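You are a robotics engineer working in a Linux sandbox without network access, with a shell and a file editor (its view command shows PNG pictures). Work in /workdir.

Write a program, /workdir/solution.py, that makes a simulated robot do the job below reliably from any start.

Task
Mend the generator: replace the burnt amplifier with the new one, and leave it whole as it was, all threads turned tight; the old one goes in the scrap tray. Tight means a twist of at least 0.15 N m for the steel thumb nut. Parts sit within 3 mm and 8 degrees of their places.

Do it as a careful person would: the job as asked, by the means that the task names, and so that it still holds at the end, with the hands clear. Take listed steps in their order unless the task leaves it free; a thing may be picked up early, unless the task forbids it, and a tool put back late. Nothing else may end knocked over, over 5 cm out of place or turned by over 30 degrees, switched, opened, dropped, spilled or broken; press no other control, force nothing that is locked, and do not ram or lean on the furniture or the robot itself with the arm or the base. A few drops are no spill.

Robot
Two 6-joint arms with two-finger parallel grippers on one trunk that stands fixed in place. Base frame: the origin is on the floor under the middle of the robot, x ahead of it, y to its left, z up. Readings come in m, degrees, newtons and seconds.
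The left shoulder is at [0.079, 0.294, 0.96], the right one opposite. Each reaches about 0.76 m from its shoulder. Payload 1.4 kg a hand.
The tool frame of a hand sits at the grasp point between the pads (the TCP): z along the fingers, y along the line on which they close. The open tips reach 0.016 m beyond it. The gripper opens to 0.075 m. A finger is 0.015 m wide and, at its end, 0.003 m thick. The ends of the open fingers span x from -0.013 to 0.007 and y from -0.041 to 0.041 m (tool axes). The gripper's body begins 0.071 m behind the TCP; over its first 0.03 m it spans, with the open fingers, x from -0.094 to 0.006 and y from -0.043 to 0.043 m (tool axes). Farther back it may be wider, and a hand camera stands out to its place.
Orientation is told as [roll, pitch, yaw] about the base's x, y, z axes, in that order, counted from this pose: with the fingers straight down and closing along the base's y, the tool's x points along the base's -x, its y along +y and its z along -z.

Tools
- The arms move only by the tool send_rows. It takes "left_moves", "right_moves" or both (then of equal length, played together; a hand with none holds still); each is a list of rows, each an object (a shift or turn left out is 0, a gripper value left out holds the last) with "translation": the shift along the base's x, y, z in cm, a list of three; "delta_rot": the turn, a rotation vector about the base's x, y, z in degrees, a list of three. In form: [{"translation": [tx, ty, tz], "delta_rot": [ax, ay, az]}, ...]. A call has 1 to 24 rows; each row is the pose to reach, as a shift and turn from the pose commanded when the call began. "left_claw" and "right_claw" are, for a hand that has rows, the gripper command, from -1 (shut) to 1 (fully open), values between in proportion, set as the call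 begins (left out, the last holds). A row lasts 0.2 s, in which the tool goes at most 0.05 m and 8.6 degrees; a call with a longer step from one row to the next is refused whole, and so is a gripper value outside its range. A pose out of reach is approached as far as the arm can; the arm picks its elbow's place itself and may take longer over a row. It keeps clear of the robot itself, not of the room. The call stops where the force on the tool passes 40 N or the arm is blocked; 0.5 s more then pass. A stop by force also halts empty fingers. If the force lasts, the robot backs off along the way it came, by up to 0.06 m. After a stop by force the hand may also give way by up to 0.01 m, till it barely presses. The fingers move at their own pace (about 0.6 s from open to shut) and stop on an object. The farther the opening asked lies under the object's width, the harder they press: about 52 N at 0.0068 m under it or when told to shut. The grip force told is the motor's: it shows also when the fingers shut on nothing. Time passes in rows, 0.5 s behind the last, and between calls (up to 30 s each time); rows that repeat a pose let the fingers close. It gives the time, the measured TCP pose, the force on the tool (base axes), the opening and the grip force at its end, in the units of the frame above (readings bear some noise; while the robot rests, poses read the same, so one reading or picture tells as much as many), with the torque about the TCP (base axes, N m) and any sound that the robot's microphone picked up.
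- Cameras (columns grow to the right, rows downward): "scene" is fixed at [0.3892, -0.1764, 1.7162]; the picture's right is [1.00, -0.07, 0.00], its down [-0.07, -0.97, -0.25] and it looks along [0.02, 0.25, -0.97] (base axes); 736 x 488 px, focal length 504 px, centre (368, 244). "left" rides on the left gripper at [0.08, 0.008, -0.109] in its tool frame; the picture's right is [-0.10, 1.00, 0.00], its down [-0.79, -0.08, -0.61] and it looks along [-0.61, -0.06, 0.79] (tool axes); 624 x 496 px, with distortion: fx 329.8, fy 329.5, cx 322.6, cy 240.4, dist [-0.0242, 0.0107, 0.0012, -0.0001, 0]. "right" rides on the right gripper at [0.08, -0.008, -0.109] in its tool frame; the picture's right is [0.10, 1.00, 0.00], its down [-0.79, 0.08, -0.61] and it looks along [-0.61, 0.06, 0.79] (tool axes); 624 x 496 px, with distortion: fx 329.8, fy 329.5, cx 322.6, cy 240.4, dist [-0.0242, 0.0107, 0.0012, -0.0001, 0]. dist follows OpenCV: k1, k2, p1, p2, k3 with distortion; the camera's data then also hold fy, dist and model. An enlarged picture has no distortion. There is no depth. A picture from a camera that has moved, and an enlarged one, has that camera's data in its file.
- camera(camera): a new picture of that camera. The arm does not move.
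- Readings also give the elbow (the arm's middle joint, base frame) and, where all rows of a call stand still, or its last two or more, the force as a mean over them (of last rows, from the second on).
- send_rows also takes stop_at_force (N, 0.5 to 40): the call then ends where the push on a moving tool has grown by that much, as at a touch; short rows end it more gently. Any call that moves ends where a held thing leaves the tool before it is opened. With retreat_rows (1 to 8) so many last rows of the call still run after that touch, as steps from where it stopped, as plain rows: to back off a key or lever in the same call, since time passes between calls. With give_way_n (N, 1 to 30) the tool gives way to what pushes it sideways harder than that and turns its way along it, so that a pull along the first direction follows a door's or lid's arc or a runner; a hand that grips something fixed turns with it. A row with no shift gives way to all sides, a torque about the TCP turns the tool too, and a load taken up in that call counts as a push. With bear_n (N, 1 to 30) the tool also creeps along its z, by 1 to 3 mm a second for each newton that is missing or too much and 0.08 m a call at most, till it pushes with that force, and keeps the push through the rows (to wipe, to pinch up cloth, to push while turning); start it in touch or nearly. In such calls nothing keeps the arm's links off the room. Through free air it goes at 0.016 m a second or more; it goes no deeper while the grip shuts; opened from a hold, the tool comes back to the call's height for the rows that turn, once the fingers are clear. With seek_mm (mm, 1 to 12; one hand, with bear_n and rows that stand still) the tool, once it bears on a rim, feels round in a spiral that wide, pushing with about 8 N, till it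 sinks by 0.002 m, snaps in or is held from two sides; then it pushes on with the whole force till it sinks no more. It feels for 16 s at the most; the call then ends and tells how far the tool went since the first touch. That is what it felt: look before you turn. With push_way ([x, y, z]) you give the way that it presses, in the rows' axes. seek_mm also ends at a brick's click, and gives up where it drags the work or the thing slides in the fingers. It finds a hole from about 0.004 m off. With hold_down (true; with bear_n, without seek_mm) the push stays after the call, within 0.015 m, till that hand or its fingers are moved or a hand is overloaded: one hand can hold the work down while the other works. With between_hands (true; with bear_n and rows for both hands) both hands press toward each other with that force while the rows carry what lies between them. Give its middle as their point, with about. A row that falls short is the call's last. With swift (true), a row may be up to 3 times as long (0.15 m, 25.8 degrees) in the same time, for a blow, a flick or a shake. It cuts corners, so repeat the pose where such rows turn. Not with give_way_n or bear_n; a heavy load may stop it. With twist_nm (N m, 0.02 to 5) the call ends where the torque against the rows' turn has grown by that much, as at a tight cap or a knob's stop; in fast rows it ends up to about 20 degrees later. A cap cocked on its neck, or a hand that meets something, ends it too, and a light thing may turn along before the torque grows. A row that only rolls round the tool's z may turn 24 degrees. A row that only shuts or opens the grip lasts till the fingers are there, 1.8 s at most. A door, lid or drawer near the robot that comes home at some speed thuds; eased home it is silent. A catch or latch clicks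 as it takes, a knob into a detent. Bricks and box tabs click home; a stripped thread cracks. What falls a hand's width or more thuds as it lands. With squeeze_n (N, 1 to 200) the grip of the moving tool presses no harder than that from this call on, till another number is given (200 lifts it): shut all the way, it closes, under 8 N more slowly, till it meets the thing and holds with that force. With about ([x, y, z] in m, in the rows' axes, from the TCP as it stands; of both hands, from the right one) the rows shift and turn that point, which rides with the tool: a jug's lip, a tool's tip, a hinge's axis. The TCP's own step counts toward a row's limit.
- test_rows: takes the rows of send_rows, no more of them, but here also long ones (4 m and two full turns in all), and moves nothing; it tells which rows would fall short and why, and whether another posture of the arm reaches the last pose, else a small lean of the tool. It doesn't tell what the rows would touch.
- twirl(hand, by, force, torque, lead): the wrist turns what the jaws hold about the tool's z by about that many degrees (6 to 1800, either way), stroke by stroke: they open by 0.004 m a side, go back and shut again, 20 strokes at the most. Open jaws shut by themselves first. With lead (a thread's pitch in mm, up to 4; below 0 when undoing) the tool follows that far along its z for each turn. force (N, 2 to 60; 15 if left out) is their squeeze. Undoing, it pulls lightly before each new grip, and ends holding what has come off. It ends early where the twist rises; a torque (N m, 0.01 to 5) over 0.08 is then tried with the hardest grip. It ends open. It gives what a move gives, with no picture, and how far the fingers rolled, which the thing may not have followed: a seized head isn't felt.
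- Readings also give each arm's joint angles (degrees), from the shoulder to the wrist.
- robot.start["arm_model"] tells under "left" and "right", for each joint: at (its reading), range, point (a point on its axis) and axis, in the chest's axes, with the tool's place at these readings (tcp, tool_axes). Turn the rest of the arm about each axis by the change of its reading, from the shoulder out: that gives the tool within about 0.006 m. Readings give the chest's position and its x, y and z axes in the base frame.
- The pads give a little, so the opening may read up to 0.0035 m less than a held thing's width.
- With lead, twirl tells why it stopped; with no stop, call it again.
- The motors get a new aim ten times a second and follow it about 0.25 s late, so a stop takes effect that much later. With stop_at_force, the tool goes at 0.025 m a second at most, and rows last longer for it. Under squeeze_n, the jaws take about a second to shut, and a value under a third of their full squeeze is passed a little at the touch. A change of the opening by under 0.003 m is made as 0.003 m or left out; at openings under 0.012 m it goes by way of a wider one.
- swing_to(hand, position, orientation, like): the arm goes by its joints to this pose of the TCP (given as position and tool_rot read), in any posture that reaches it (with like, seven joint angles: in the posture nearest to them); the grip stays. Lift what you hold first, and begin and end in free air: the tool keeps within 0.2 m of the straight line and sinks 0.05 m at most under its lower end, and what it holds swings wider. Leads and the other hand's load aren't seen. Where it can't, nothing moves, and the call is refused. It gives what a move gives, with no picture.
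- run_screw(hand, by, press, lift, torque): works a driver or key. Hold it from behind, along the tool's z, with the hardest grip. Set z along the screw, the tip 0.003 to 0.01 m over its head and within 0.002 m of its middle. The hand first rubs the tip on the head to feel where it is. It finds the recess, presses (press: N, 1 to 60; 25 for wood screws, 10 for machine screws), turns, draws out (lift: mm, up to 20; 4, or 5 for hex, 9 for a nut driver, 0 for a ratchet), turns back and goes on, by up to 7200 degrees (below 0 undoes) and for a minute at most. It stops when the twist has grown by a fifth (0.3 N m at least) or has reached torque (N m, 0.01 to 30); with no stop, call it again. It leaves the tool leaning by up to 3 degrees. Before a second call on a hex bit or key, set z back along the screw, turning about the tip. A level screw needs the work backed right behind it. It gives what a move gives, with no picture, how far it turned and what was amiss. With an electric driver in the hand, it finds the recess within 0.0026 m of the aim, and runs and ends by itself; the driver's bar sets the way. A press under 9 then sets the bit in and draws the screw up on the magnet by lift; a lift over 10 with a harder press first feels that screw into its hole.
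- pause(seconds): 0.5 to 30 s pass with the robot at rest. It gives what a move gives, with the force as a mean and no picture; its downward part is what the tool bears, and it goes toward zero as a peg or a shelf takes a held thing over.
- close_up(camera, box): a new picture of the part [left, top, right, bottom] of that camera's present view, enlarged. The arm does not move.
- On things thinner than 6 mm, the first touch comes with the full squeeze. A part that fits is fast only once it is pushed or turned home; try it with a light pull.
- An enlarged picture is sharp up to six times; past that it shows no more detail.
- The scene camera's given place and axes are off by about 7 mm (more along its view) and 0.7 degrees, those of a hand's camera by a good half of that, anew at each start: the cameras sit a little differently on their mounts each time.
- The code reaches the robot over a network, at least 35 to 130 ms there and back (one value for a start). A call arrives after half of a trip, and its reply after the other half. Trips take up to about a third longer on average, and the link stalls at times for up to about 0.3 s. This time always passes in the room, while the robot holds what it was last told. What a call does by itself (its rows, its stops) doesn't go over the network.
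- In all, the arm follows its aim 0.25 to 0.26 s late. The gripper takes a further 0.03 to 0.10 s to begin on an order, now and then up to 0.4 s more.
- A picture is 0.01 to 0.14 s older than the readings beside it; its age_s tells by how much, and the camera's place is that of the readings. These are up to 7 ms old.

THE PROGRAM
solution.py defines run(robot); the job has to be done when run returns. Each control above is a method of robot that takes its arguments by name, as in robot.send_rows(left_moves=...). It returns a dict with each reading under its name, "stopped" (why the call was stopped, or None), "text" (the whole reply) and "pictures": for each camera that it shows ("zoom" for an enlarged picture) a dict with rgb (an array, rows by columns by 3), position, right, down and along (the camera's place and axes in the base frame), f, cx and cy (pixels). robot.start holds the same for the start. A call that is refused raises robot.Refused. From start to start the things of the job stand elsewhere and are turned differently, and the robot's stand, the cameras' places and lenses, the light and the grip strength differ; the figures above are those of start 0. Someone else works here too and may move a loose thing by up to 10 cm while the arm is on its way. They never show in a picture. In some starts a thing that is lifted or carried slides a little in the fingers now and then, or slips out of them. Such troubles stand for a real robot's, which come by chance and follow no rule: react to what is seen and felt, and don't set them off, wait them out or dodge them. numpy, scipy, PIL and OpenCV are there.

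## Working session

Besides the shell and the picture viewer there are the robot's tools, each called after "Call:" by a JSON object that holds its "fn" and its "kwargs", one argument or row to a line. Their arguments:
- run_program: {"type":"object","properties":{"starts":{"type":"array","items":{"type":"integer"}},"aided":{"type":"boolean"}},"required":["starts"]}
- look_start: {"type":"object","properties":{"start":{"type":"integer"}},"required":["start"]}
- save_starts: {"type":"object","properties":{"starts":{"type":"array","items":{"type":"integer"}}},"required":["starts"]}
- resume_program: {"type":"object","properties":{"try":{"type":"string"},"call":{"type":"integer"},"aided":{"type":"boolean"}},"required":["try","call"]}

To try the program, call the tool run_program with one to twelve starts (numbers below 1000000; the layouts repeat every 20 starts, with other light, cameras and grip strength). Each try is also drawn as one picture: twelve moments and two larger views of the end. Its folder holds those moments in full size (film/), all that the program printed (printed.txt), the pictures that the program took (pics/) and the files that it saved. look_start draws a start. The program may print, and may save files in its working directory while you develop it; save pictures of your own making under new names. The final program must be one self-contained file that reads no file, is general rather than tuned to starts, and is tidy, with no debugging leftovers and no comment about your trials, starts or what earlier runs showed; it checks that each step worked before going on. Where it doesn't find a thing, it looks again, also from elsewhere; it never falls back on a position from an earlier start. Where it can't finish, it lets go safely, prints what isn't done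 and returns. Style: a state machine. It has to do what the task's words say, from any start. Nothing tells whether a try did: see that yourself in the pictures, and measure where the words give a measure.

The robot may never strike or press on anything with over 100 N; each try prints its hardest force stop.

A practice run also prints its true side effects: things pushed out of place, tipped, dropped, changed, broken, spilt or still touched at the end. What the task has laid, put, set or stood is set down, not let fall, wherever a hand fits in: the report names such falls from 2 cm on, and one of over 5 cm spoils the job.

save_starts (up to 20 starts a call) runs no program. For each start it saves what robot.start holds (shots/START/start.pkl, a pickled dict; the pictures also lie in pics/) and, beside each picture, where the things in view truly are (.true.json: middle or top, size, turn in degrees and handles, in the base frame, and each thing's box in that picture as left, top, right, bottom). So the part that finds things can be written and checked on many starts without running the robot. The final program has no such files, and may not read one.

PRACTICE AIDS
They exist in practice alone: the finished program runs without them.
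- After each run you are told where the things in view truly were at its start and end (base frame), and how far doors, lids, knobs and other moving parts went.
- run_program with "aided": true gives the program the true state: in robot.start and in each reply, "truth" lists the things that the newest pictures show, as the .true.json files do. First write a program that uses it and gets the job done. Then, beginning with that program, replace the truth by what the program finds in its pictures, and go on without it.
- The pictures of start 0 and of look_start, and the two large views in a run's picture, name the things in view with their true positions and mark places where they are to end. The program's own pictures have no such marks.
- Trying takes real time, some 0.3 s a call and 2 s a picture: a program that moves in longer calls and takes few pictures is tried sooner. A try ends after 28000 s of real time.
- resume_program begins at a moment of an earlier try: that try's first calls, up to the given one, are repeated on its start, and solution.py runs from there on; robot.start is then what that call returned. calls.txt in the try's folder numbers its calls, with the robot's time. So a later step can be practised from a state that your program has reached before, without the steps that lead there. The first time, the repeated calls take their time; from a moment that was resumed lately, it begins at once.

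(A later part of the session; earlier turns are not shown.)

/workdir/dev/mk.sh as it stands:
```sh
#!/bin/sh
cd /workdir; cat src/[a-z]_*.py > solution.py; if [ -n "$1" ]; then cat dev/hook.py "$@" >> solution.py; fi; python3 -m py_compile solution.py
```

```bash
cd /workdir && cat src/d_arm.py; cat src/c_vision.py
```

```text
# --------------------------------------------------------------------------------------- arm

class Arm:
    """One soft arm, with a model of where its hand truly is that its camera keeps up to date."""

    JOINTS = [0, 1, 3, 4, 5, 6]
    FRICTION = np.array([.3, .9, -.75, .55, .45, .5])       # the lag at which each joint sticks
    STIFFNESS = np.radians([80, 80, 80, 10, 10, 10])        # N m for a degree
    # Offsets of the joints, of the arm's foot and of the tool: first doubt, and drift per look.
    DOUBT = np.array([1, 1, 1, 3, 2, 2, 25, 25, 12, .6, .6, 3, 2, 1, 3, .3, .3, .3])
    DRIFT = np.array([.03] * 6 + [.3, .3, .1, .01, .01, .03] + [0] * 6)
    WRIST = [(-44, 0, -110), (-44, 0, -200)]                # in the tool frame
    BODY = 255.0                # the wrist stays beyond this x, clear of the robot's body
    NEAREST = 190.0             # that the grasp point comes to the arm's foot

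    def __init__(self, robot, side):
        self.robot, self.side = robot, side
        start, model = robot.start, robot.start["arm_model"][side]
        chest = frame(1000 * np.array(start["chest position"]) - MAT_LEVEL * UP, square_axes(start["chest axes"]))
        self.pivots = carry(chest, 1000 * np.array(model["point"])[self.JOINTS])
        axes = np.array(model["axis"])[self.JOINTS] @ chest[:3, :3].T
        self.axes = axes / length(axes, axis=1, keepdims=True)
        self.zero = np.array(model["at"])[self.JOINTS]
        self.tool = chest @ frame(1000 * np.array(model["tcp"]), square_axes(model["tool_axes"]))
        self.limits = np.array(model["range"])[self.JOINTS].T
        self.foot = self.pivots[0, :2]
        self.take_reading(start)
        self.command = self.read                    # as the robot counts it
        self.sag = np.zeros(6)                      # of the reading from the command
        self.mount = invert(self.read) @ Picture(start["pictures"][side]).pose
        self.mount_checked = False
        self.offsets = np.zeros(18)
        self.covariance = np.diag(self.DOUBT ** 2)
        self.remainder = np.eye(4)                  # what the offsets left of the last look
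        self.looks = 0
        self.held = None
        self.whole_view = None
        self.heard = set()
        self.refused = []                           # goals that the arm turned out not to reach

    def take_reading(self, reply):
        value = lambda name: np.array(reply[f"{self.side}_{name}"], float)
        axes = Rotation.from_euler("xyz", value("tool_rot"), degrees=True).as_matrix() @ FINGERS_DOWN
        self.read = frame(1000 * value("position") - MAT_LEVEL * UP, axes)
        self.joints = value("joint angles")[self.JOINTS]
        self.opening = 1000 * float(value("opening"))
        self.force, self.torque = value("contact_force"), value("moment")

    # ---- kinematics, for any number of postures at once

    def chain(self, joints):
        """The tool's pose, and its change (shift, turn) for a degree of each joint."""
        link, pivots, axes = np.eye(4), [], []
        for k, (pivot, axis) in enumerate(zip(self.pivots, self.axes)):
            spin = turn((joints[..., k, None] - self.zero[k]) * axis)
            link = link @ frame(pivot - spin @ pivot, spin)
            pivots.append(link[..., :3, :3] @ pivot + link[..., :3, 3])
            axes.append(link[..., :3, :3] @ axis)
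        tool, pivots, axes = link @ self.tool, np.stack(pivots, -2), np.stack(axes, -2)
        return tool, np.concatenate([np.radians(np.cross(axes, tool[..., None, :3, 3] - pivots)), axes], -1)

    def posture(self, poses):
        """Joint angles for poses, and how far each is from the end of the arm's range."""
        bearing = self.bearing(poses[..., :3, 3])
        roll = (yaw_of(poses) - bearing + 180) % 360 - 180
        joints = np.stack(np.broadcast_arrays(bearing * self.axes[0, 2], 45.0, 85.0, 45.0, 90.0,
                                              roll * np.sign(self.axes[5, 2])), -1)
        weight = np.array([1, 1, 1, 3, 3, 3])
        for _ in range(14):
            tool, slopes = self.chain(joints)
            slopes, miss = slopes * weight, gap(poses, tool) * weight
            step = np.linalg.solve(slopes @ np.swapaxes(slopes, -1, -2) + 0.01 * np.eye(6),
                                   slopes @ miss[..., None])[..., 0]
            joints = joints + step * 25 / np.maximum(abs(step).max(-1, keepdims=True), 25)
            joints[..., 2] = np.maximum(joints[..., 2], 10)
        room = np.minimum(joints - self.limits[0], self.limits[1] - joints) - (0, 0, 22, 0, 0, 5)
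        return joints, np.where(length(miss, axis=-1) < 1, room.min(-1), -90)

    def truly(self, read, joints, offsets):
        slopes = self.chain(joints + offsets[..., :6] / 2)[1]
        bent = moved(read, (offsets[..., None, :6] @ slopes)[..., 0, :])
        return nudge(offsets[..., 6:12]) @ bent @ nudge(offsets[..., 12:])

    @property
    def pose(self):
        """Where the hand truly is."""
        return self.remainder @ self.truly(self.read, self.joints, self.offsets)

    def reading_at(self, poses, rounds=3):
        """What the arm reads when the hand truly is at the poses."""
        read = poses
        for _ in range(rounds):
            joints = self.posture(read)[0]
            read = read @ invert(self.remainder @ self.truly(read, joints, self.offsets)) @ poses
        return read

    def reach(self, poses):
        """Degrees to spare in the joints, at the poses and over them; and the turn of the wrist."""
        read = self.reading_at(np.array([poses, aloft(poses)]), 1)
        joints, room = self.posture(read)
        barred = length(poses[..., :2, 3] - self.foot, axis=-1) < self.NEAREST
        barred |= carry(read[0], self.WRIST)[..., 0].min(-1) < self.BODY
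        for miss in (gap(read[0], goal) for goal in self.refused):
            barred |= (length(miss[..., :2], axis=-1) < 25) & (length(miss[..., 3:], axis=-1) < 20)
        return np.where(barred, -90, room.min(0)), joints[0, ..., 5]

    def bearing(self, places):
        out = places[..., :2] - self.foot
        return np.degrees(np.arctan2(out[..., 1], out[..., 0]))

    def learn(self, seen):
        """Takes in a pose of the hand that its camera measured (an iterated Kalman step)."""
        covariance, before = self.covariance + np.diag(self.DRIFT ** 2), self.offsets
        noise = np.diag(np.square([.8, .8, .8, .25, .25, .25]))
        trials = np.vstack([np.zeros(18), 1e-3 * np.eye(18)])
        for _ in range(3):
            misses = gap(self.truly(self.read, self.joints, self.offsets + trials), seen)
            slopes = (misses[1:] - misses[0]).T / 1e-3
            gain = covariance @ slopes.T @ invert(slopes @ covariance @ slopes.T + noise)
            self.offsets = before + gain @ (slopes @ (self.offsets - before) - misses[0])
        self.covariance = covariance - gain @ slopes @ covariance
        self.remainder = seen @ invert(self.truly(self.read, self.joints, self.offsets))
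        self.looks += 1

    # ---- camera

    def picture(self, around=None):
        """A picture from the hand's camera; with points of the world, an enlarged one of these."""
        if around is None:
            picture = self.whole_view = Picture(self.robot.camera(camera=self.side)["pictures"][self.side])
        else:
            self.whole_view.pose = self.pose @ self.mount
            box = self.whole_view.box_round(around, 12)
            picture = Picture(self.robot.close_up(camera=self.side, box=box)["pictures"]["zoom"])
        if not self.mount_checked:
            picture.pose = self.mount
            fingers = fit(picture, lambda eye: finger_outline(self.opening), np.eye(4), 9, [10] * 3 + [.25] * 3)
            if not fingers.good:
                raise Trouble(f"the {self.side} camera does not show the fingers clearly")
            self.mount, self.mount_checked = invert(fingers.pose) @ self.mount, True
        picture.pose = self.pose @ self.mount
        for solid in hand_solids(self.opening):
            picture.hide(carry(self.pose, solid))
        return picture

    # ---- motion

    def send(self, commands, opening=None, **options):
        """Plays commands. Tells whether a stop on twist ended them; any other stop is trouble."""
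        pace = 3 if options.get("swift") else 1
        commands = self.relieved(np.array(commands))
        commands = [row for start, end in zip([self.command, *commands], commands)
                    for row in self.straight(start, end, 48 * pace, 8.4 * pace)]
        for first in range(0, len(commands), 24):
            part = np.array(commands[first:first + 24])
            rows = [{"translation": list(row[:3] / 10), "delta_rot": list(row[3:])}
                    for row in gap(part, self.command)]
            call = {f"{self.side}_moves": rows, **options}
            if opening is not None and first == 0:
                call[f"{self.side}_claw"] = float(np.clip(opening / 37.5 - 1, -1, 1))
            reply = self.robot.send_rows(**call)
            self.take_reading(reply)
            self.heard.update(re.findall(r"\w+", " ".join(re.findall(r"heard:(.*)", reply["text"]))))
            short = re.search(r"out of reach.*?row (\d+)", reply["text"])
            if short and not reply["stopped"]:
                self.command = [self.command, *part][int(short[1]) - 1]
                self.refused.append(commands[-1])
                raise Trouble(f"the {self.side} arm does not reach that far")
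            self.command = self.read if reply["stopped"] else part[-1]
            if reply["stopped"] and "twist_nm" in options and self.holding:
                return True
            if reply["stopped"]:
                raise Trouble(f"the {self.side} arm stopped: {reply['stopped']}")
        return False

    def relieved(self, commands):
        """The commands, leant outwards where the wrist could not bend far enough for them."""
        leans = np.arange(0, 30, 0.5)
        for k in np.flatnonzero(self.posture(commands)[1] < 0):
            axis = turn(self.bearing(commands[k, :3, 3]) * UP) @ (0, -1, 0)
            trials = moved(commands[k], np.outer(leans, (0, 0, 0, *axis)))
            commands[k] = trials[(self.posture(trials)[1] > 0).argmax()]
        return commands

    def aim(self, poses, force=0.0):
        """Commands under which the hand rests at the poses, bearing down with that force."""
        read = self.reading_at(poses)
        slopes = self.chain(self.posture(read)[0])[1]
        lag = -np.asarray(force)[..., None] * np.degrees(slopes[..., 2]) / 1000 / self.STIFFNESS
        return moved(read, self.sag + (lag[..., None, :] @ slopes)[..., 0, :])

    def straight(self, start, end, step, angle=8.0):
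        change = gap(end, start)
        count = int(max(length(change[:3]) / step, length(change[3:]) / angle)) + 1
        return list(moved(start, np.outer(np.arange(1, count + 1) / count, change)))

    def shaken(self, commands, amounts):
        """Commands with a to and fro in each joint that frees it from its friction."""
        swing = self.FRICTION @ self.chain(self.posture(commands[-1])[0])[1]
        return list(moved(np.array(commands), np.outer(amounts, swing)))

    def ending(self, command, calm):
        amounts = (0, 2, -1.8, 1.6, -1.4, 1.2, -1, .7, 0) if calm else (0,)
        return self.shaken([command] * len(amounts), amounts)

    def go(self, pose, step=25.0, force=0.0):
        """Straight to a pose."""
        rows = self.straight(self.command, self.aim(pose, force), step)
        self.send(rows + rows[-1:])

    def travel(self, pose, calm=False, opening=None):
        """Up to a safe height, across by the joints, and straight down to a pose."""
        rows, goal = [self.command], self.aim(pose)
        if self.pose[2, 3] < TRAVEL_HEIGHT - 5:
            rows += self.straight(self.command, self.aim(aloft(self.pose)), 25)
        ends = np.array([rows[-1], self.aim(aloft(pose))])
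        path = self.chain(np.linspace(*self.posture(ends)[0], 201))[0]
        path = moved(path, np.linspace(*gap(ends, path[[0, -1]]), 201))
        path[:, 2, 3] = np.maximum(path[:, 2, 3], ends[:, 2, 3].min())
        steps, pace = gap(path[1:], path[:-1]), 36 if self.held is None else 20
        effort = np.cumsum(np.maximum(length(steps[:, :3], axis=1) / pace, length(steps[:, 3:], axis=1) / 7.4))
        rows += list(path[1:][np.searchsorted(effort, np.linspace(0, effort[-1], int(effort[-1]) + 2)[1:])])
        rows += [rows[-1]] + self.straight(rows[-1], goal, 25)
        self.send(rows[1:] + self.ending(goal, calm), opening)

    def ease(self, pose, step=3.0, force=None):
        """Slowly and exactly to a pose close by; gives the miss.

        With a force the hand is meant to bear on something there. In free air the miss corrects
        later aims.
        """
        rows = self.straight(self.command, self.aim(pose, force or 0), step, 3)
        fading = [-1.6, 1.45, -1.3, 1.15, -1, .85, -.6, 0]
        amounts = [1.6 * (-1) ** k for k in range(len(rows))][::-1] + fading
        self.send(self.shaken(rows + rows[-1:] * len(fading), amounts))
        if force is None:
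            self.sag += np.clip(gap(self.command, self.read) - self.sag, -8, 8) * (.5, .5, .4, .4, .4, .4)
        return pose[:3, 3] - self.pose[:3, 3]

    def settle(self, pose, within=1.2):
        for _ in range(3):
            if length(self.ease(pose) * (1, 1, .6)) < within:
                break

    def shoulder_stroke(self):
        """Shift and turn of the hand for each degree by which the shoulder alone lowers it."""
        slope = self.chain(self.joints)[1][1]
        return -np.sign(slope[2]) * slope

    def grip(self, opening, squeeze=200):
        self.send([self.command], opening, squeeze_n=squeeze)

    @property
    def holding(self):
        return self.held is not None and self.held.kind.fills(self.opening)

    def rolling(self, pose, by, step, rise=0.0):
        """Poses that turn the hand about the vertical through its grasp point."""
        shares = np.linspace(0, 1, int(np.ceil(abs(by) / step)) + 1)[1:]
        return moved(pose, np.outer(shares, (0, 0, rise, 0, 0, by)))


# ------------------------------------------------------------------------------------ vision

class Picture:
    """A picture, the pose of its camera and the pixels that the hand hides."""

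    def __init__(self, data):
        self.image = cv2.GaussianBlur(np.asarray(data["rgb"], np.float32), (0, 0), 0.7)
        self.size = np.array(self.image.shape[1::-1])
        self.focal = np.array([data["f"], data.get("fy", data["f"])])
        self.centre = np.array([data["cx"], data["cy"]]) - 0.5
        self.distortion = data.get("dist", np.zeros(5))
        self.pose = frame(1000 * np.array(data["position"]) - MAT_LEVEL * UP,
                          square_axes([data["right"], data["down"], data["along"]]))
        self.hidden = np.zeros(self.image.shape[:2], np.uint8)

    def pixels(self, points):
        """Where points of the world lie in the picture."""
        local = (points - self.pose[:3, 3]) @ self.pose[:3, :3]
        x, y = np.moveaxis(local[..., :2] / np.maximum(local[..., 2:], 1), -1, 0)
        k1, k2, p1, p2, k3 = self.distortion
        r2 = np.minimum(x * x + y * y, 2.5)
        scale = 1 + r2 * (k1 + r2 * (k2 + r2 * k3))
        bent = np.stack([x * scale + 2 * p1 * x * y + p2 * (r2 + 2 * x * x),
                         y * scale + p1 * (r2 + 2 * y * y) + 2 * p2 * x * y], -1)
        return np.clip(bent * self.focal + self.centre, -2e4, 2e4)

    def box_round(self, points, margin):
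        """The part of the picture, in its own proportions, that holds the points."""
        pixels = self.pixels(points)
        low, high = pixels.min(0) - margin, pixels.max(0) + margin
        half = self.size / 2 * np.clip(((high - low) / self.size).max(), 1 / 6, 1)
        middle = np.clip((low + high) / 2, half, self.size - half)
        return [int(round(v)) for v in (*(middle - half), *(middle + half))]

    def hide(self, solid):
        hull = cv2.convexHull(np.round(self.pixels(solid)).astype(np.int32))
        cv2.fillConvexPoly(self.hidden, hull, 1)
        cv2.polylines(self.hidden, [hull], True, 1, 5)

    def without(self, solids):
        picture = copy(self)
        picture.hidden = self.hidden.copy()
        for solid in solids:
            picture.hide(solid)
        return picture

    def shows(self, pixels):
        inside = ((pixels > 3) & (pixels < self.size - 4)).all(-1)
        column, row = np.moveaxis(np.clip(np.round(pixels).astype(int), 0, self.size - 1), -1, 0)
        return inside & (self.hidden[row, column] == 0)

    def colours(self, pixels):
        x, y = np.moveaxis(pixels.astype(np.float32), -1, 0)
        return cv2.remap(self.image, x, y, cv2.INTER_LINEAR, borderMode=cv2.BORDER_REPLICATE)

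    def squarely(self, points):
        """Logarithms of the colours at a grid of points; NaN where they are not in view."""
        pixels = self.pixels(points)
        return np.where(self.shows(pixels)[..., None], np.log(self.colours(pixels) + 6), np.nan)


def grid(cells, step):
    """Level points round the origin, indexed by y and x."""
    offsets = np.arange(-cells, cells + 1) * float(step)
    return np.stack([*np.meshgrid(offsets, offsets), np.zeros((len(offsets),) * 2)], -1)


def smoothed(marks, operation):
    return cv2.morphologyEx(marks.astype(np.uint8), operation, np.ones((3, 3), np.uint8)) > 0


def search(picture, kind, around, radius, yaws, handicap=lambda places: 0):
    """Slides and turns a shape in the plane of a pose; yields scores and their poses, the best first."""
    patches, span, step = kind.patches, kind.span, kind.span / 2
    cells = int(radius / step)
    border = int((length(patches[:, :2], axis=1).max() + span) / step) + 2
    planes = {z: picture.squarely(carry(around, grid(cells + border, step) + z * UP)) for z in set(patches[:, 2])}
    layers = {key: planes[key[0]] @ np.float32(key[1:]) if any(key[1:]) else planes[key[0]]
              for key in {(row[2], *row[9:]) for row in patches}}
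    places = grid(cells, step)
    best, best_yaw = np.full(places.shape[:2], -np.inf), np.zeros(places.shape[:2])
    for yaw in yaws if kind.period else (0,):
        sides = [np.round((patches[:, :3] + s * span * patches[:, 3:6]) @ turn(yaw * UP).T / step)
                 .astype(int)[:, :2] + border for s in (-1, 1)]
        total = np.zeros(places.shape[:2], np.float32)
        for row, *spots in zip(patches, *sides, np.roll(sides[1], 1, 0)):
            inner, outer, beside = (layers[(row[2], *row[9:])][y:y + len(places), x:x + len(places)] for x, y in spots)
            contrast = inner - outer
            if not row[9:].any():
                contrast = length(contrast, axis=2) - length(outer - beside, axis=2)
            total += np.nan_to_num(np.tanh(2.5 * contrast), copy=False)
        best_yaw[total > best], best = yaw, np.maximum(best, total)
    scores = best / len(patches) - handicap(carry(around, places))
    while True:
        cell = np.unravel_index(scores.argmax(), scores.shape)
        yield scores[cell], around @ level(places[cell], best_yaw[cell])
        scores[length(places - places[cell], axis=-1) < kind.size[1] / 2] = -np.inf


def project_edges(picture, pose, edges):
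    """For each edge of a shape: its pixel, and the directions along it and outwards across it."""
    pixels, ahead, outside = (picture.pixels(carry(pose, edges[:, :3] + 0.1 * way))
                              for way in (0, edges[:, 6:9], edges[:, 3:6]))
    along = (ahead - pixels) / (length(ahead - pixels, axis=1, keepdims=True) + 1e-9)
    across = along[:, ::-1] * (1, -1)
    return pixels, along, across * np.sign((across * (outside - pixels)).sum(1, keepdims=True))


def slide(picture, kind, pose):
    """Slides a shape across the view, whichever way it lies; gives the best score and the pose for it."""
    edges, span = kind.sketch(carry(invert(pose), [picture.pose[:3, 3]])[0])
    pixels, _, across = project_edges(picture, pose, edges)
    scale = picture.focal[0] / carry(invert(picture.pose), [pose[:3, 3]])[0, 2]
    shifts = grid(11, span).reshape(-1, 3)
    inner, outer = (picture.colours(pixels[:, None] + scale * (shifts[:, :2] + s * span * across[:, None])) + 6
                    for s in (-1, 1))
    fall = np.log(inner / outer)
    contrast = np.where(edges[:, 9:].any(1)[:, None], (fall * edges[:, None, 9:]).sum(2), length(fall, axis=2))
    scores = np.tanh(2.5 * contrast).mean(0)
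    return scores.max(), frame(picture.pose[:3, :3] @ shifts[scores.argmax()]) @ pose


def trace_edges(picture, pose, edges, reach):
    """For each edge of a shape: the best match across it, that direction, and whether one was found."""
    pixels, along, across = project_edges(picture, pose, edges)
    offsets = np.arange(-reach - 2, reach + 2.01, 0.5)
    samples = pixels[:, None] + offsets[:, None] * across[:, None]
    profile = sum(picture.colours(samples + side * along[:, None]) for side in (-1.5, 0, 1.5)) / 3
    fall, offsets = profile[:, :-4] - profile[:, 4:], offsets[2:-2]
    strength = np.where(edges[:, 9:].any(1)[:, None], (fall * edges[:, None, 9:]).sum(2),
                        length(fall, axis=2) / 1.7)
    peak = (strength >= np.roll(strength, 1, 1)) & (strength > np.roll(strength, -1, 1))
    merit = (peak * strength * np.exp(-0.5 * (offsets / reach) ** 2))[:, 2:-2]
    best, each = merit.argmax(1) + 2, np.arange(len(edges))
    before, top, after = (strength[each, best + k] for k in (-2, 0, 2))
    offset = offsets[best] + np.clip(0.5 * (before - after) / np.minimum(before - 2 * top + after, -1e-6), -1, 1)
    matches = pixels + offset[:, None] * across
    return matches, across, (merit.max(1) > 4) & picture.shows(matches)


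@dataclass
class Fit:
    pose: np.ndarray
    matched: float          # share of the edges in view that lie on an edge of the picture
    seen: float             # share of the edges that are in view
    pinned: float           # share that matches in the direction in which the edges hold it least

    @property
    def good(self):
        return self.matched > 0.55 and self.seen > 0.25

    @property
    def merit(self):
        return self.matched * self.seen ** 0.3

    @property
    def certainty(self):
        """Stricter than the merit: a few parallel lines, which many things have, count for little."""
        return (self.matched + min(self.matched, self.pinned)) / 2 * self.seen ** 0.4


def fit(picture, outline, guess, reach, doubt, rough=0.25):
    """Fits a shape to the picture's edges.

    reach: how far (mm) its edges may lie from the guess. doubt: how far each of the three shifts
    and three turns, in the shape's own axes, is expected to be off.
    """
    scale = picture.focal[0] / length(picture.pose[:3, 3] - guess[:3, 3])
    grain = max(1.0, rough * scale)
    prior = np.diag(1 / np.square(np.array(doubt, float)))
    change, pose = np.zeros(6), guess
    trials = np.vstack([np.zeros(6), 1e-3 * np.eye(6)])
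    for span in np.geomspace(max(reach * scale, 2 * grain), 2 * grain, 6):
        edges = outline(carry(invert(pose), picture.pose[None, :3, 3])[0])
        matches, across, found = trace_edges(picture, pose, edges, span)
        for sharpness in (2, 3, 4, 5):
            pixels = picture.pixels(carry(guess @ nudge(change + trials), edges[:, :3]))
            misses = ((pixels - matches) * across).sum(2)
            slopes = (misses[1:] - misses[0]) / 1e-3
            weights = found / (1 + (misses[0] / max(0.6 * grain, span / sharpness)) ** 2) ** 2 / grain ** 2
            change = change - np.linalg.solve((slopes * weights) @ slopes.T + prior,
                                              slopes @ (weights * misses[0]) + prior @ change)
        pose = guess @ nudge(change)
    in_view = picture.shows(pixels[0])
    hits = found & in_view & (abs(misses[0]) < grain)
    firmness = [np.linalg.eigvalsh(across[some].T @ across[some])[0] for some in (hits, in_view)]
    return Fit(pose, hits.sum() / max(in_view.sum(), 1), in_view.mean(), firmness[0] / max(firmness[1], 1))
```

```bash
cd /workdir && dev/mk.sh && rm -rf old/src_063 && cp -r src old/src_063 && wc -l solution.py && grep -n -i -E "print\(|open\(|pickle|truth|debug|TODO|start [0-9]" solution.py; python3 -m pyflakes solution.py 2>/dev/null
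```

```text
2056 solution.py
1008:    def footprint(self, pose, size):
1027:        return np.select([boss & closed, self.footprint(generator, np.subtract(OPEN_CASE.size, 8))],
1033:        mat = self.bare | self.footprint(self.generator.pose, (260, 200))
1034:        sample = colours[mat & ~self.footprint(self.generator.pose, OPEN_CASE.size) & np.isfinite(colours[..., 0])]
1041:        near = self.footprint(self.generator.pose, np.add(OPEN_CASE.size, 16))
1049:        self.bare &= ~(foreign & self.footprint(place, np.add(size, 90)))
1050:        return not (foreign & self.footprint(place, np.add(size, 30))).any()
1270:        handicap = 0.15 * ~(self.bare | self.footprint(self.tray.pose, (66, 56)) | (beyond > 0)) + (beyond > 90)
1430:            free &= ~bench.footprint(pose, size)
1934:                print(f"Trouble in '{self.state.value}': {trouble}.")
1955:        print(f"Not done: {'; '.join(left)}." if left else "The generator is mended.")
```

Call:
{"fn": "run_program", "kwargs": {
  "starts": [2008,2009,2010,2011,2012,2013,2014,2015,2016,2017,2018,2019]
}}

```text
start 2008: the program ran to its end; ended at 1100 s after 546 calls; force stops 0; side effects: none; picture: runs/063_start2008/film.png
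truly, at the start (base frame, m): generator cover middle [0.442, 0.194, 0.79], turned -45.0 degrees; amplifier middle [0.533, -0.035, 0.756], turned 170.0 degrees; steel thumb nut middle [0.421, 0.255, 0.792], turned -45.0 degrees; steel thumb nut middle [0.503, 0.173, 0.792], turned -45.0 degrees; ribbed knob middle [0.401, 0.196, 0.794], turned -45.0 degrees; ribbed knob middle [0.443, 0.153, 0.794], turned -45.0 degrees; scrap tray top [0.603, 0.053, 0.75], turned -13.0 degrees; generator case middle [0.442, 0.194, 0.771], turned -45.0 degrees; repair work board middle [0.456, 0.209, 0.747], turned -45.0 degrees; generator leaflet middle [0.632, 0.443, 0.873], turned -47.0 degrees; folded club t-shirt middle [0.267, 0.673, 0.771], turned -44.0 degrees; scrap tray middle [0.603, 0.053, 0.758], turned 167.0 degrees; folded club t-shirt middle [0.27, 0.682, 0.75], turned -46.0 degrees
truly, at the end (base frame, m): generator cover middle [0.446, 0.198, 0.79], turned -44.0 degrees; steel thumb nut middle [0.424, 0.258, 0.792], turned 115.0 degrees; steel thumb nut middle [0.508, 0.177, 0.792], turned -18.0 degrees; ribbed knob middle [0.405, 0.198, 0.794], turned -45.0 degrees; ribbed knob middle [0.448, 0.157, 0.794], turned -44.0 degrees; burnt amplifier middle [0.581, 0.058, 0.76], turned -13.0 degrees; scrap tray top [0.603, 0.053, 0.75], turned -13.0 degrees; folded club t-shirt middle [0.267, 0.673, 0.771], turned -44.0 degrees; folded club t-shirt middle [0.27, 0.682, 0.75], turned -46.0 degrees; generator case middle [0.446, 0.198, 0.771], turned -44.0 degrees; repair work board middle [0.456, 0.209, 0.747], turned -45.0 degrees
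Trouble in 'plug in the new amplifier': the fingers did not get round the new amplifier.
The generator is mended.

start 2009: the program ran to its end; ended at 1045 s after 492 calls; force stops 0; side effects: none; picture: runs/063_start2009/film.png
truly, at the start (base frame, m): generator cover middle [0.371, 0.053, 0.79], turned -45.0 degrees; amplifier middle [0.526, 0.048, 0.756], turned 97.0 degrees; steel thumb nut middle [0.35, 0.114, 0.792], turned -45.0 degrees; steel thumb nut middle [0.432, 0.032, 0.792], turned -45.0 degrees; ribbed knob middle [0.33, 0.054, 0.794], turned -45.0 degrees; ribbed knob middle [0.373, 0.012, 0.794], turned -45.0 degrees; scrap tray top [0.44, -0.181, 0.75], turned 19.0 degrees; generator case middle [0.371, 0.053, 0.771], turned -45.0 degrees; repair work board middle [0.385, 0.067, 0.747], turned -45.0 degrees; scrap tray middle [0.44, -0.181, 0.758], turned -161.0 degrees; generator leaflet middle [0.602, 0.287, 0.873], turned -44.0 degrees
truly, at the end (base frame, m): generator cover middle [0.372, 0.054, 0.79], turned -45.0 degrees; steel thumb nut middle [0.351, 0.115, 0.792], turned -20.0 degrees; steel thumb nut middle [0.433, 0.032, 0.792], turned -38.0 degrees; ribbed knob middle [0.331, 0.055, 0.794], turned -45.0 degrees; ribbed knob middle [0.373, 0.013, 0.794], turned -46.0 degrees; burnt amplifier middle [0.441, -0.185, 0.76], turned 140.0 degrees; scrap tray top [0.44, -0.181, 0.75], turned 19.0 degrees; folded club t-shirt middle [0.196, 0.532, 0.771], turned -44.0 degrees; folded club t-shirt middle [0.199, 0.541, 0.75], turned -46.0 degrees; scrap tray middle [0.44, -0.181, 0.758], turned -161.0 degrees
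The generator is mended.

start 2010: the program ran to its end; ended at 1180 s after 562 calls; force stops 0; side effects: none; picture: runs/063_start2010/film.png
truly, at the start (base frame, m): generator cover middle [0.407, 0.018, 0.79], turned -45.0 degrees; amplifier middle [0.537, 0.067, 0.756], turned 171.0 degrees; steel thumb nut middle [0.385, 0.078, 0.792], turned -45.0 degrees; steel thumb nut middle [0.467, -0.004, 0.792], turned -45.0 degrees; ribbed knob middle [0.366, 0.019, 0.794], turned -45.0 degrees; ribbed knob middle [0.408, -0.023, 0.794], turned -45.0 degrees; scrap tray top [0.615, -0.134, 0.75], turned 135.0 degrees; folded club t-shirt middle [0.232, 0.496, 0.771], turned -44.0 degrees; folded club t-shirt middle [0.235, 0.506, 0.75], turned -46.0 degrees; generator case middle [0.407, 0.018, 0.771], turned -45.0 degrees; repair work board middle [0.421, 0.032, 0.747], turned -45.0 degrees; scrap tray middle [0.615, -0.134, 0.758], turned -45.0 degrees
truly, at the end (base frame, m): generator cover middle [0.407, 0.02, 0.79], turned -46.0 degrees; steel thumb nut middle [0.386, 0.081, 0.792], turned 73.0 degrees; steel thumb nut middle [0.467, -0.002, 0.792], turned 129.0 degrees; ribbed knob middle [0.366, 0.022, 0.794], turned -46.0 degrees; ribbed knob middle [0.408, -0.021, 0.794], turned -47.0 degrees; burnt amplifier middle [0.603, -0.14, 0.76], turned -164.0 degrees; scrap tray top [0.615, -0.134, 0.75], turned 135.0 degrees; folded club t-shirt middle [0.232, 0.496, 0.771], turned -44.0 degrees; folded club t-shirt middle [0.235, 0.506, 0.75], turned -46.0 degrees
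Trouble in 'put the cover on': the cover has been moved.
The generator is mended.

start 2011: the program ran to its end; ended at 1086 s after 523 calls; force stops 0; side effects: none; picture: runs/063_start2011/film.png
truly, at the start (base frame, m): generator cover middle [0.477, 0.159, 0.79], turned -45.0 degrees; amplifier middle [0.45, 0.311, 0.756], turned -22.0 degrees; steel thumb nut middle [0.456, 0.22, 0.792], turned -45.0 degrees; steel thumb nut middle [0.538, 0.138, 0.792], turned -45.0 degrees; ribbed knob middle [0.436, 0.161, 0.794], turned -45.0 degrees; ribbed knob middle [0.479, 0.118, 0.794], turned -45.0 degrees; scrap tray top [0.662, 0.045, 0.75], turned 46.0 degrees; generator case middle [0.477, 0.159, 0.771], turned -45.0 degrees; repair work board middle [0.491, 0.173, 0.747], turned -45.0 degrees; folded club t-shirt middle [0.302, 0.638, 0.771], turned -44.0 degrees; folded club t-shirt middle [0.305, 0.647, 0.75], turned -46.0 degrees
truly, at the end (base frame, m): generator cover middle [0.487, 0.168, 0.79], turned -44.0 degrees; steel thumb nut middle [0.464, 0.228, 0.792], turned -127.0 degrees; steel thumb nut middle [0.548, 0.148, 0.792], turned 88.0 degrees; ribbed knob middle [0.446, 0.168, 0.794], turned -46.0 degrees; ribbed knob middle [0.489, 0.127, 0.794], turned -44.0 degrees; burnt amplifier middle [0.655, 0.048, 0.76], turned -14.0 degrees; scrap tray top [0.662, 0.045, 0.75], turned 46.0 degrees; folded club t-shirt middle [0.302, 0.638, 0.771], turned -44.0 degrees; folded club t-shirt middle [0.305, 0.647, 0.75], turned -46.0 degrees
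The generator is mended.

start 2012: the program ran to its end; ended at 1126 s after 542 calls; force stops 0; side effects: none; picture: runs/063_start2012/film.png
truly, at the start (base frame, m): generator cover middle [0.407, 0.088, 0.79], turned -45.0 degrees; amplifier middle [0.547, 0.011, 0.756], turned -57.0 degrees; steel thumb nut middle [0.385, 0.149, 0.792], turned -45.0 degrees; steel thumb nut middle [0.467, 0.067, 0.792], turned -45.0 degrees; ribbed knob middle [0.366, 0.09, 0.794], turned -45.0 degrees; ribbed knob middle [0.408, 0.047, 0.794], turned -45.0 degrees; scrap tray top [0.566, -0.117, 0.75], turned 25.0 degrees; generator case middle [0.407, 0.088, 0.771], turned -45.0 degrees; repair work board middle [0.421, 0.103, 0.747], turned -45.0 degrees; scrap tray middle [0.566, -0.117, 0.758], turned -155.0 degrees; generator leaflet middle [0.619, 0.343, 0.873], turned -51.0 degrees; folded club t-shirt middle [0.232, 0.567, 0.771], turned -44.0 degrees; folded club t-shirt middle [0.235, 0.576, 0.75], turned -46.0 degrees
truly, at the end (base frame, m): generator cover middle [0.406, 0.089, 0.79], turned -45.0 degrees; steel thumb nut middle [0.386, 0.15, 0.792], turned 21.0 degrees; steel thumb nut middle [0.468, 0.068, 0.792], turned 64.0 degrees; ribbed knob middle [0.366, 0.091, 0.794], turned -45.0 degrees; ribbed knob middle [0.408, 0.048, 0.794], turned -46.0 degrees; burnt amplifier middle [0.561, -0.112, 0.76], turned 85.0 degrees; scrap tray top [0.566, -0.117, 0.75], turned 25.0 degrees; folded club t-shirt middle [0.232, 0.567, 0.771], turned -44.0 degrees; folded club t-shirt middle [0.235, 0.576, 0.75], turned -46.0 degrees
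The generator is mended.

start 2013: the program ran to its end; ended at 1138 s after 547 calls; force stops 0; side effects: none; picture: runs/063_start2013/film.png
truly, at the start (base frame, m): generator cover middle [0.442, 0.124, 0.79], turned -45.0 degrees; amplifier middle [0.313, 0.11, 0.756], turned 93.0 degrees; steel thumb nut middle [0.421, 0.185, 0.792], turned -45.0 degrees; steel thumb nut middle [0.503, 0.103, 0.792], turned -45.0 degrees; ribbed knob middle [0.401, 0.125, 0.794], turned -45.0 degrees; ribbed knob middle [0.443, 0.083, 0.794], turned -45.0 degrees; scrap tray top [0.651, -0.028, 0.75], turned 135.0 degrees; generator case middle [0.442, 0.124, 0.771], turned -45.0 degrees; repair work board middle [0.456, 0.138, 0.747], turned -45.0 degrees; generator leaflet middle [0.659, 0.345, 0.873], turned -41.0 degrees; folded club t-shirt middle [0.267, 0.602, 0.771], turned -44.0 degrees; scrap tray middle [0.651, -0.028, 0.758], turned -45.0 degrees; folded club t-shirt middle [0.27, 0.612, 0.75], turned -46.0 degrees
truly, at the end (base frame, m): generator cover middle [0.444, 0.131, 0.79], turned -45.0 degrees; steel thumb nut middle [0.424, 0.191, 0.792], turned -123.0 degrees; steel thumb nut middle [0.505, 0.108, 0.792], turned -19.0 degrees; ribbed knob middle [0.403, 0.132, 0.794], turned -46.0 degrees; ribbed knob middle [0.445, 0.089, 0.794], turned -47.0 degrees; burnt amplifier middle [0.634, -0.008, 0.76], turned -44.0 degrees; scrap tray top [0.65, -0.027, 0.75], turned 135.0 degrees; folded club t-shirt middle [0.267, 0.602, 0.771], turned -44.0 degrees; folded club t-shirt middle [0.27, 0.612, 0.75], turned -46.0 degrees
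Trouble in 'lift off the cover': the left arm stopped: stopped in row 6 (left hand): the held thing left the tool; the commanded pose is now the measured one.
Trouble in 'plug in the new amplifier': the new amplifier has been moved.
The generator is mended.

start 2014: the program ran to its end; ended at 990 s after 477 calls; force stops 0; side effects: none; picture: runs/063_start2014/film.png
truly, at the start (base frame, m): generator cover middle [0.301, 0.124, 0.79], turned -45.0 degrees; amplifier middle [0.43, -0.061, 0.756], turned 115.0 degrees; steel thumb nut middle [0.279, 0.185, 0.792], turned -45.0 degrees; steel thumb nut middle [0.361, 0.103, 0.792], turned -45.0 degrees; ribbed knob middle [0.26, 0.125, 0.794], turned -45.0 degrees; ribbed knob middle [0.302, 0.083, 0.794], turned -45.0 degrees; scrap tray top [0.472, 0.087, 0.75], turned 61.0 degrees; generator case middle [0.301, 0.124, 0.771], turned -45.0 degrees; repair work board middle [0.315, 0.138, 0.747], turned -45.0 degrees; generator leaflet middle [0.553, 0.35, 0.873], turned -56.0 degrees; scrap tray middle [0.472, 0.087, 0.758], turned -119.0 degrees; folded club t-shirt middle [0.125, 0.602, 0.771], turned -44.0 degrees
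truly, at the end (base frame, m): generator cover middle [0.301, 0.124, 0.79], turned -45.0 degrees; steel thumb nut middle [0.279, 0.186, 0.792], turned 36.0 degrees; steel thumb nut middle [0.361, 0.103, 0.792], turned -5.0 degrees; ribbed knob middle [0.26, 0.126, 0.794], turned -45.0 degrees; ribbed knob middle [0.302, 0.084, 0.794], turned -46.0 degrees; burnt amplifier middle [0.471, 0.087, 0.76], turned 61.0 degrees; scrap tray top [0.472, 0.087, 0.75], turned 62.0 degrees; folded club t-shirt middle [0.125, 0.602, 0.771], turned -44.0 degrees; generator case middle [0.301, 0.125, 0.771], turned -45.0 degrees; repair work board middle [0.315, 0.138, 0.747], turned -45.0 degrees; generator leaflet middle [0.553, 0.35, 0.873], turned -56.0 degrees
The generator is mended.

start 2015: the program ran to its end; ended at 1100 s after 512 calls; force stops 0; side effects: none; picture: runs/063_start2015/film.png
truly, at the start (base frame, m): generator cover middle [0.407, 0.088, 0.79], turned -45.0 degrees; amplifier middle [0.543, 0.113, 0.756], turned 109.0 degrees; steel thumb nut middle [0.385, 0.149, 0.792], turned -45.0 degrees; steel thumb nut middle [0.467, 0.067, 0.792], turned -45.0 degrees; ribbed knob middle [0.366, 0.09, 0.794], turned -45.0 degrees; ribbed knob middle [0.408, 0.047, 0.794], turned -45.0 degrees; scrap tray top [0.615, -0.064, 0.75], turned 135.0 degrees; generator case middle [0.407, 0.088, 0.771], turned -45.0 degrees; repair work board middle [0.421, 0.103, 0.747], turned -45.0 degrees; generator leaflet middle [0.652, 0.261, 0.873], turned -46.0 degrees; folded club t-shirt middle [0.232, 0.567, 0.771], turned -44.0 degrees; scrap tray middle [0.615, -0.064, 0.758], turned -45.0 degrees; folded club t-shirt middle [0.235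, 0.576, 0.75], turned -46.0 degrees
truly, at the end (base frame, m): generator cover middle [0.414, 0.09, 0.79], turned -44.0 degrees; steel thumb nut middle [0.393, 0.15, 0.792], turned -4.0 degrees; steel thumb nut middle [0.475, 0.068, 0.792], turned -142.0 degrees; ribbed knob middle [0.373, 0.09, 0.794], turned -45.0 degrees; ribbed knob middle [0.416, 0.048, 0.794], turned -44.0 degrees; burnt amplifier middle [0.606, -0.068, 0.76], turned -164.0 degrees; scrap tray top [0.615, -0.064, 0.75], turned 135.0 degrees; folded club t-shirt middle [0.232, 0.567, 0.771], turned -44.0 degrees; folded club t-shirt middle [0.235, 0.576, 0.75], turned -46.0 degrees
Trouble in 'plug in the new amplifier': the new amplifier has been moved.
The generator is mended.

start 2016: the program ran to its end; ended at 1100 s after 510 calls; force stops 0; side effects: none; picture: runs/063_start2016/film.png
truly, at the start (base frame, m): generator cover middle [0.477, 0.018, 0.79], turned -45.0 degrees; amplifier middle [0.431, 0.157, 0.756], turned -30.0 degrees; steel thumb nut middle [0.456, 0.078, 0.792], turned -45.0 degrees; steel thumb nut middle [0.538, -0.004, 0.792], turned -45.0 degrees; ribbed knob middle [0.436, 0.019, 0.794], turned -45.0 degrees; ribbed knob middle [0.479, -0.023, 0.794], turned -45.0 degrees; scrap tray top [0.635, -0.041, 0.75], turned -4.0 degrees; generator case middle [0.477, 0.018, 0.771], turned -45.0 degrees; repair work board middle [0.491, 0.032, 0.747], turned -45.0 degrees; generator leaflet middle [0.668, 0.26, 0.873], turned -44.0 degrees; folded club t-shirt middle [0.302, 0.496, 0.771], turned -44.0 degrees; folded club t-shirt middle [0.305, 0.506, 0.75], turned -46.0 degrees; scrap tray middle [0.635, -0.041, 0.758], turned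 176.0 degrees
truly, at the end (base frame, m): generator cover middle [0.48, 0.026, 0.79], turned -44.0 degrees; steel thumb nut middle [0.458, 0.087, 0.792], turned 162.0 degrees; steel thumb nut middle [0.541, 0.006, 0.792], turned -15.0 degrees; ribbed knob middle [0.438, 0.028, 0.794], turned -44.0 degrees; ribbed knob middle [0.481, -0.014, 0.794], turned -44.0 degrees; burnt amplifier middle [0.625, -0.045, 0.76], turned -154.0 degrees; scrap tray top [0.635, -0.041, 0.75], turned -4.0 degrees; folded club t-shirt middle [0.302, 0.496, 0.771], turned -44.0 degrees; folded club t-shirt middle [0.305, 0.506, 0.75], turned -46.0 degrees
The generator is mended.

start 2017: the program ran to its end; ended at 1106 s after 548 calls; force stops 0; side effects: none; picture: runs/063_start2017/film.png
truly, at the start (base frame, m): generator cover middle [0.301, 0.124, 0.79], turned -45.0 degrees; amplifier middle [0.351, 0.216, 0.756], turned -50.0 degrees; steel thumb nut middle [0.279, 0.185, 0.792], turned -45.0 degrees; steel thumb nut middle [0.361, 0.103, 0.792], turned -45.0 degrees; ribbed knob middle [0.26, 0.125, 0.794], turned -45.0 degrees; ribbed knob middle [0.302, 0.083, 0.794], turned -45.0 degrees; scrap tray top [0.337, -0.087, 0.75], turned 119.0 degrees; scrap tray middle [0.337, -0.087, 0.758], turned -61.0 degrees; generator leaflet middle [0.483, 0.409, 0.873], turned -50.0 degrees; generator case middle [0.301, 0.124, 0.771], turned -45.0 degrees; repair work board middle [0.315, 0.138, 0.747], turned -45.0 degrees; folded club t-shirt middle [0.125, 0.602, 0.771], turned -44.0 degrees
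truly, at the end (base frame, m): generator cover middle [0.301, 0.124, 0.79], turned -45.0 degrees; steel thumb nut middle [0.28, 0.185, 0.792], turned 46.0 degrees; steel thumb nut middle [0.362, 0.103, 0.792], turned -32.0 degrees; ribbed knob middle [0.26, 0.126, 0.794], turned -48.0 degrees; ribbed knob middle [0.302, 0.084, 0.794], turned -45.0 degrees; burnt amplifier middle [0.337, -0.086, 0.76], turned -30.0 degrees; scrap tray top [0.337, -0.087, 0.75], turned 119.0 degrees; folded club t-shirt middle [0.125, 0.602, 0.771], turned -44.0 degrees; folded club t-shirt middle [0.128, 0.612, 0.75], turned -46.0 degrees; generator leaflet middle [0.483, 0.409, 0.873], turned -50.0 degrees; repair work board middle [0.315, 0.138, 0.747], turned -45.0 degrees; generator case middle [0.301, 0.125, 0.771], turned -45.0 degrees; scrap tray middle [0.337, -0.087, 0.758], turned -61.0 degrees
The generator is mended.

start 2018: the program ran to its end; ended at 1238 s after 583 calls; force stops 0; side effects: none; picture: runs/063_start2018/film.png
truly, at the start (base frame, m): generator cover middle [0.407, 0.088, 0.79], turned -45.0 degrees; amplifier middle [0.506, 0.14, 0.756], turned -153.0 degrees; steel thumb nut middle [0.385, 0.149, 0.792], turned -45.0 degrees; steel thumb nut middle [0.467, 0.067, 0.792], turned -45.0 degrees; ribbed knob middle [0.366, 0.09, 0.794], turned -45.0 degrees; ribbed knob middle [0.408, 0.047, 0.794], turned -45.0 degrees; scrap tray top [0.615, -0.064, 0.75], turned 135.0 degrees; generator case middle [0.407, 0.088, 0.771], turned -45.0 degrees; repair work board middle [0.421, 0.103, 0.747], turned -45.0 degrees; generator leaflet middle [0.661, 0.303, 0.873], turned -48.0 degrees; scrap tray middle [0.615, -0.064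, 0.758], turned -45.0 degrees; folded club t-shirt middle [0.232, 0.567, 0.771], turned -44.0 degrees; folded club t-shirt middle [0.235, 0.576, 0.75], turned -46.0 degrees
truly, at the end (base frame, m): generator cover middle [0.408, 0.089, 0.79], turned -45.0 degrees; steel thumb nut middle [0.386, 0.15, 0.792], turned -110.0 degrees; steel thumb nut middle [0.468, 0.068, 0.792], turned 73.0 degrees; ribbed knob middle [0.366, 0.091, 0.794], turned -45.0 degrees; ribbed knob middle [0.409, 0.048, 0.794], turned -46.0 degrees; burnt amplifier middle [0.603, -0.065, 0.76], turned -165.0 degrees; scrap tray top [0.615, -0.064, 0.75], turned 135.0 degrees; folded club t-shirt middle [0.232, 0.567, 0.771], turned -44.0 degrees; folded club t-shirt middle [0.235, 0.576, 0.75], turned -46.0 degrees
Trouble in 'undo the nuts': the left arm stopped: stopped in row 12 (left hand): the held thing left the tool; the commanded pose is now the measured one.
Trouble in 'undo the nuts': the left nut has been moved.
The generator is mended.

start 2019: the program ran to its end; ended at 1138 s after 540 calls; force stops 0; side effects: none; picture: runs/063_start2019/film.png
truly, at the start (base frame, m): generator cover middle [0.407, 0.088, 0.79], turned -45.0 degrees; amplifier middle [0.266, 0.081, 0.756], turned 150.0 degrees; steel thumb nut middle [0.385, 0.149, 0.792], turned -45.0 degrees; steel thumb nut middle [0.467, 0.067, 0.792], turned -45.0 degrees; ribbed knob middle [0.366, 0.09, 0.794], turned -45.0 degrees; ribbed knob middle [0.408, 0.047, 0.794], turned -45.0 degrees; scrap tray top [0.615, -0.064, 0.75], turned 135.0 degrees; generator case middle [0.407, 0.088, 0.771], turned -45.0 degrees; repair work board middle [0.421, 0.103, 0.747], turned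 -45.0 degrees; scrap tray middle [0.615, -0.064, 0.758], turned -45.0 degrees; generator leaflet middle [0.626, 0.329, 0.873], turned -54.0 degrees
truly, at the end (base frame, m): generator cover middle [0.413, 0.095, 0.79], turned -45.0 degrees; steel thumb nut middle [0.391, 0.156, 0.792], turned 7.0 degrees; steel thumb nut middle [0.473, 0.074, 0.792], turned -109.0 degrees; ribbed knob middle [0.371, 0.097, 0.794], turned -48.0 degrees; ribbed knob middle [0.414, 0.054, 0.794], turned -45.0 degrees; burnt amplifier middle [0.605, -0.069, 0.76], turned -165.0 degrees; scrap tray top [0.615, -0.064, 0.75], turned 135.0 degrees; folded club t-shirt middle [0.232, 0.567, 0.771], turned -44.0 degrees
Trouble in 'put the generator back in its place': the left arm stopped: stopped in row 8 (left hand): the held thing left the tool; the commanded pose is now the measured one.
The generator is mended.
```

View /workdir/runs/063_start2013/film.png

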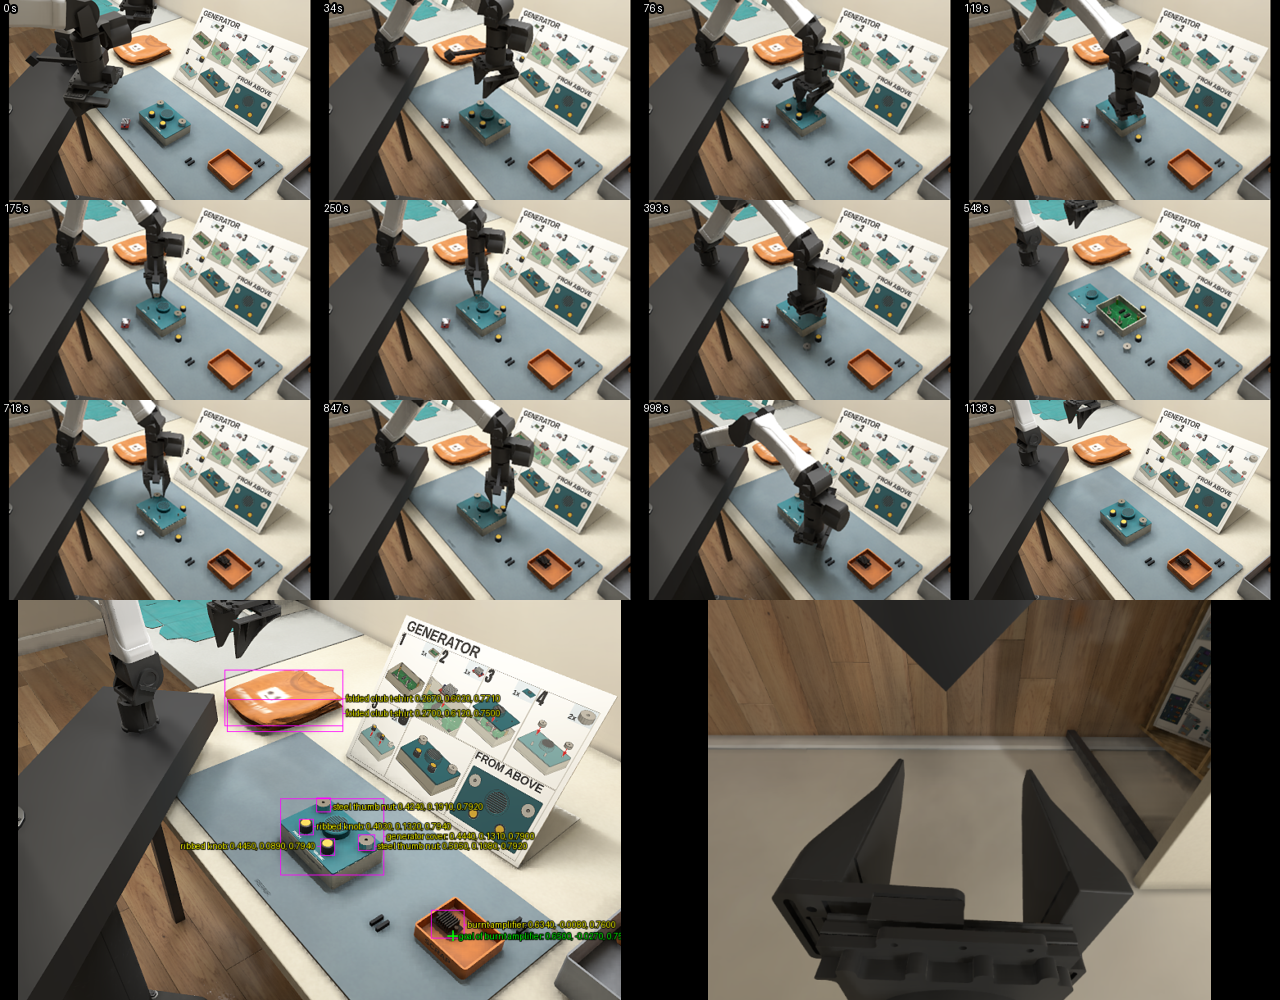

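```bash
cd /workdir; ls runs/063_start2013; head -5 runs/063_start2013/calls.txt | cut -c1-300; grep -n -i twist runs/063_start2013/calls.txt | tail -8 | cut -c1-300
```

```text
calls.txt
film
film.png
pics
printed.txt
solution.py
1 0.1 s camera
2 1.2 s close_up
3 3.8 s send_rows
4 6.7 s send_rows
5 6.7 s camera
```

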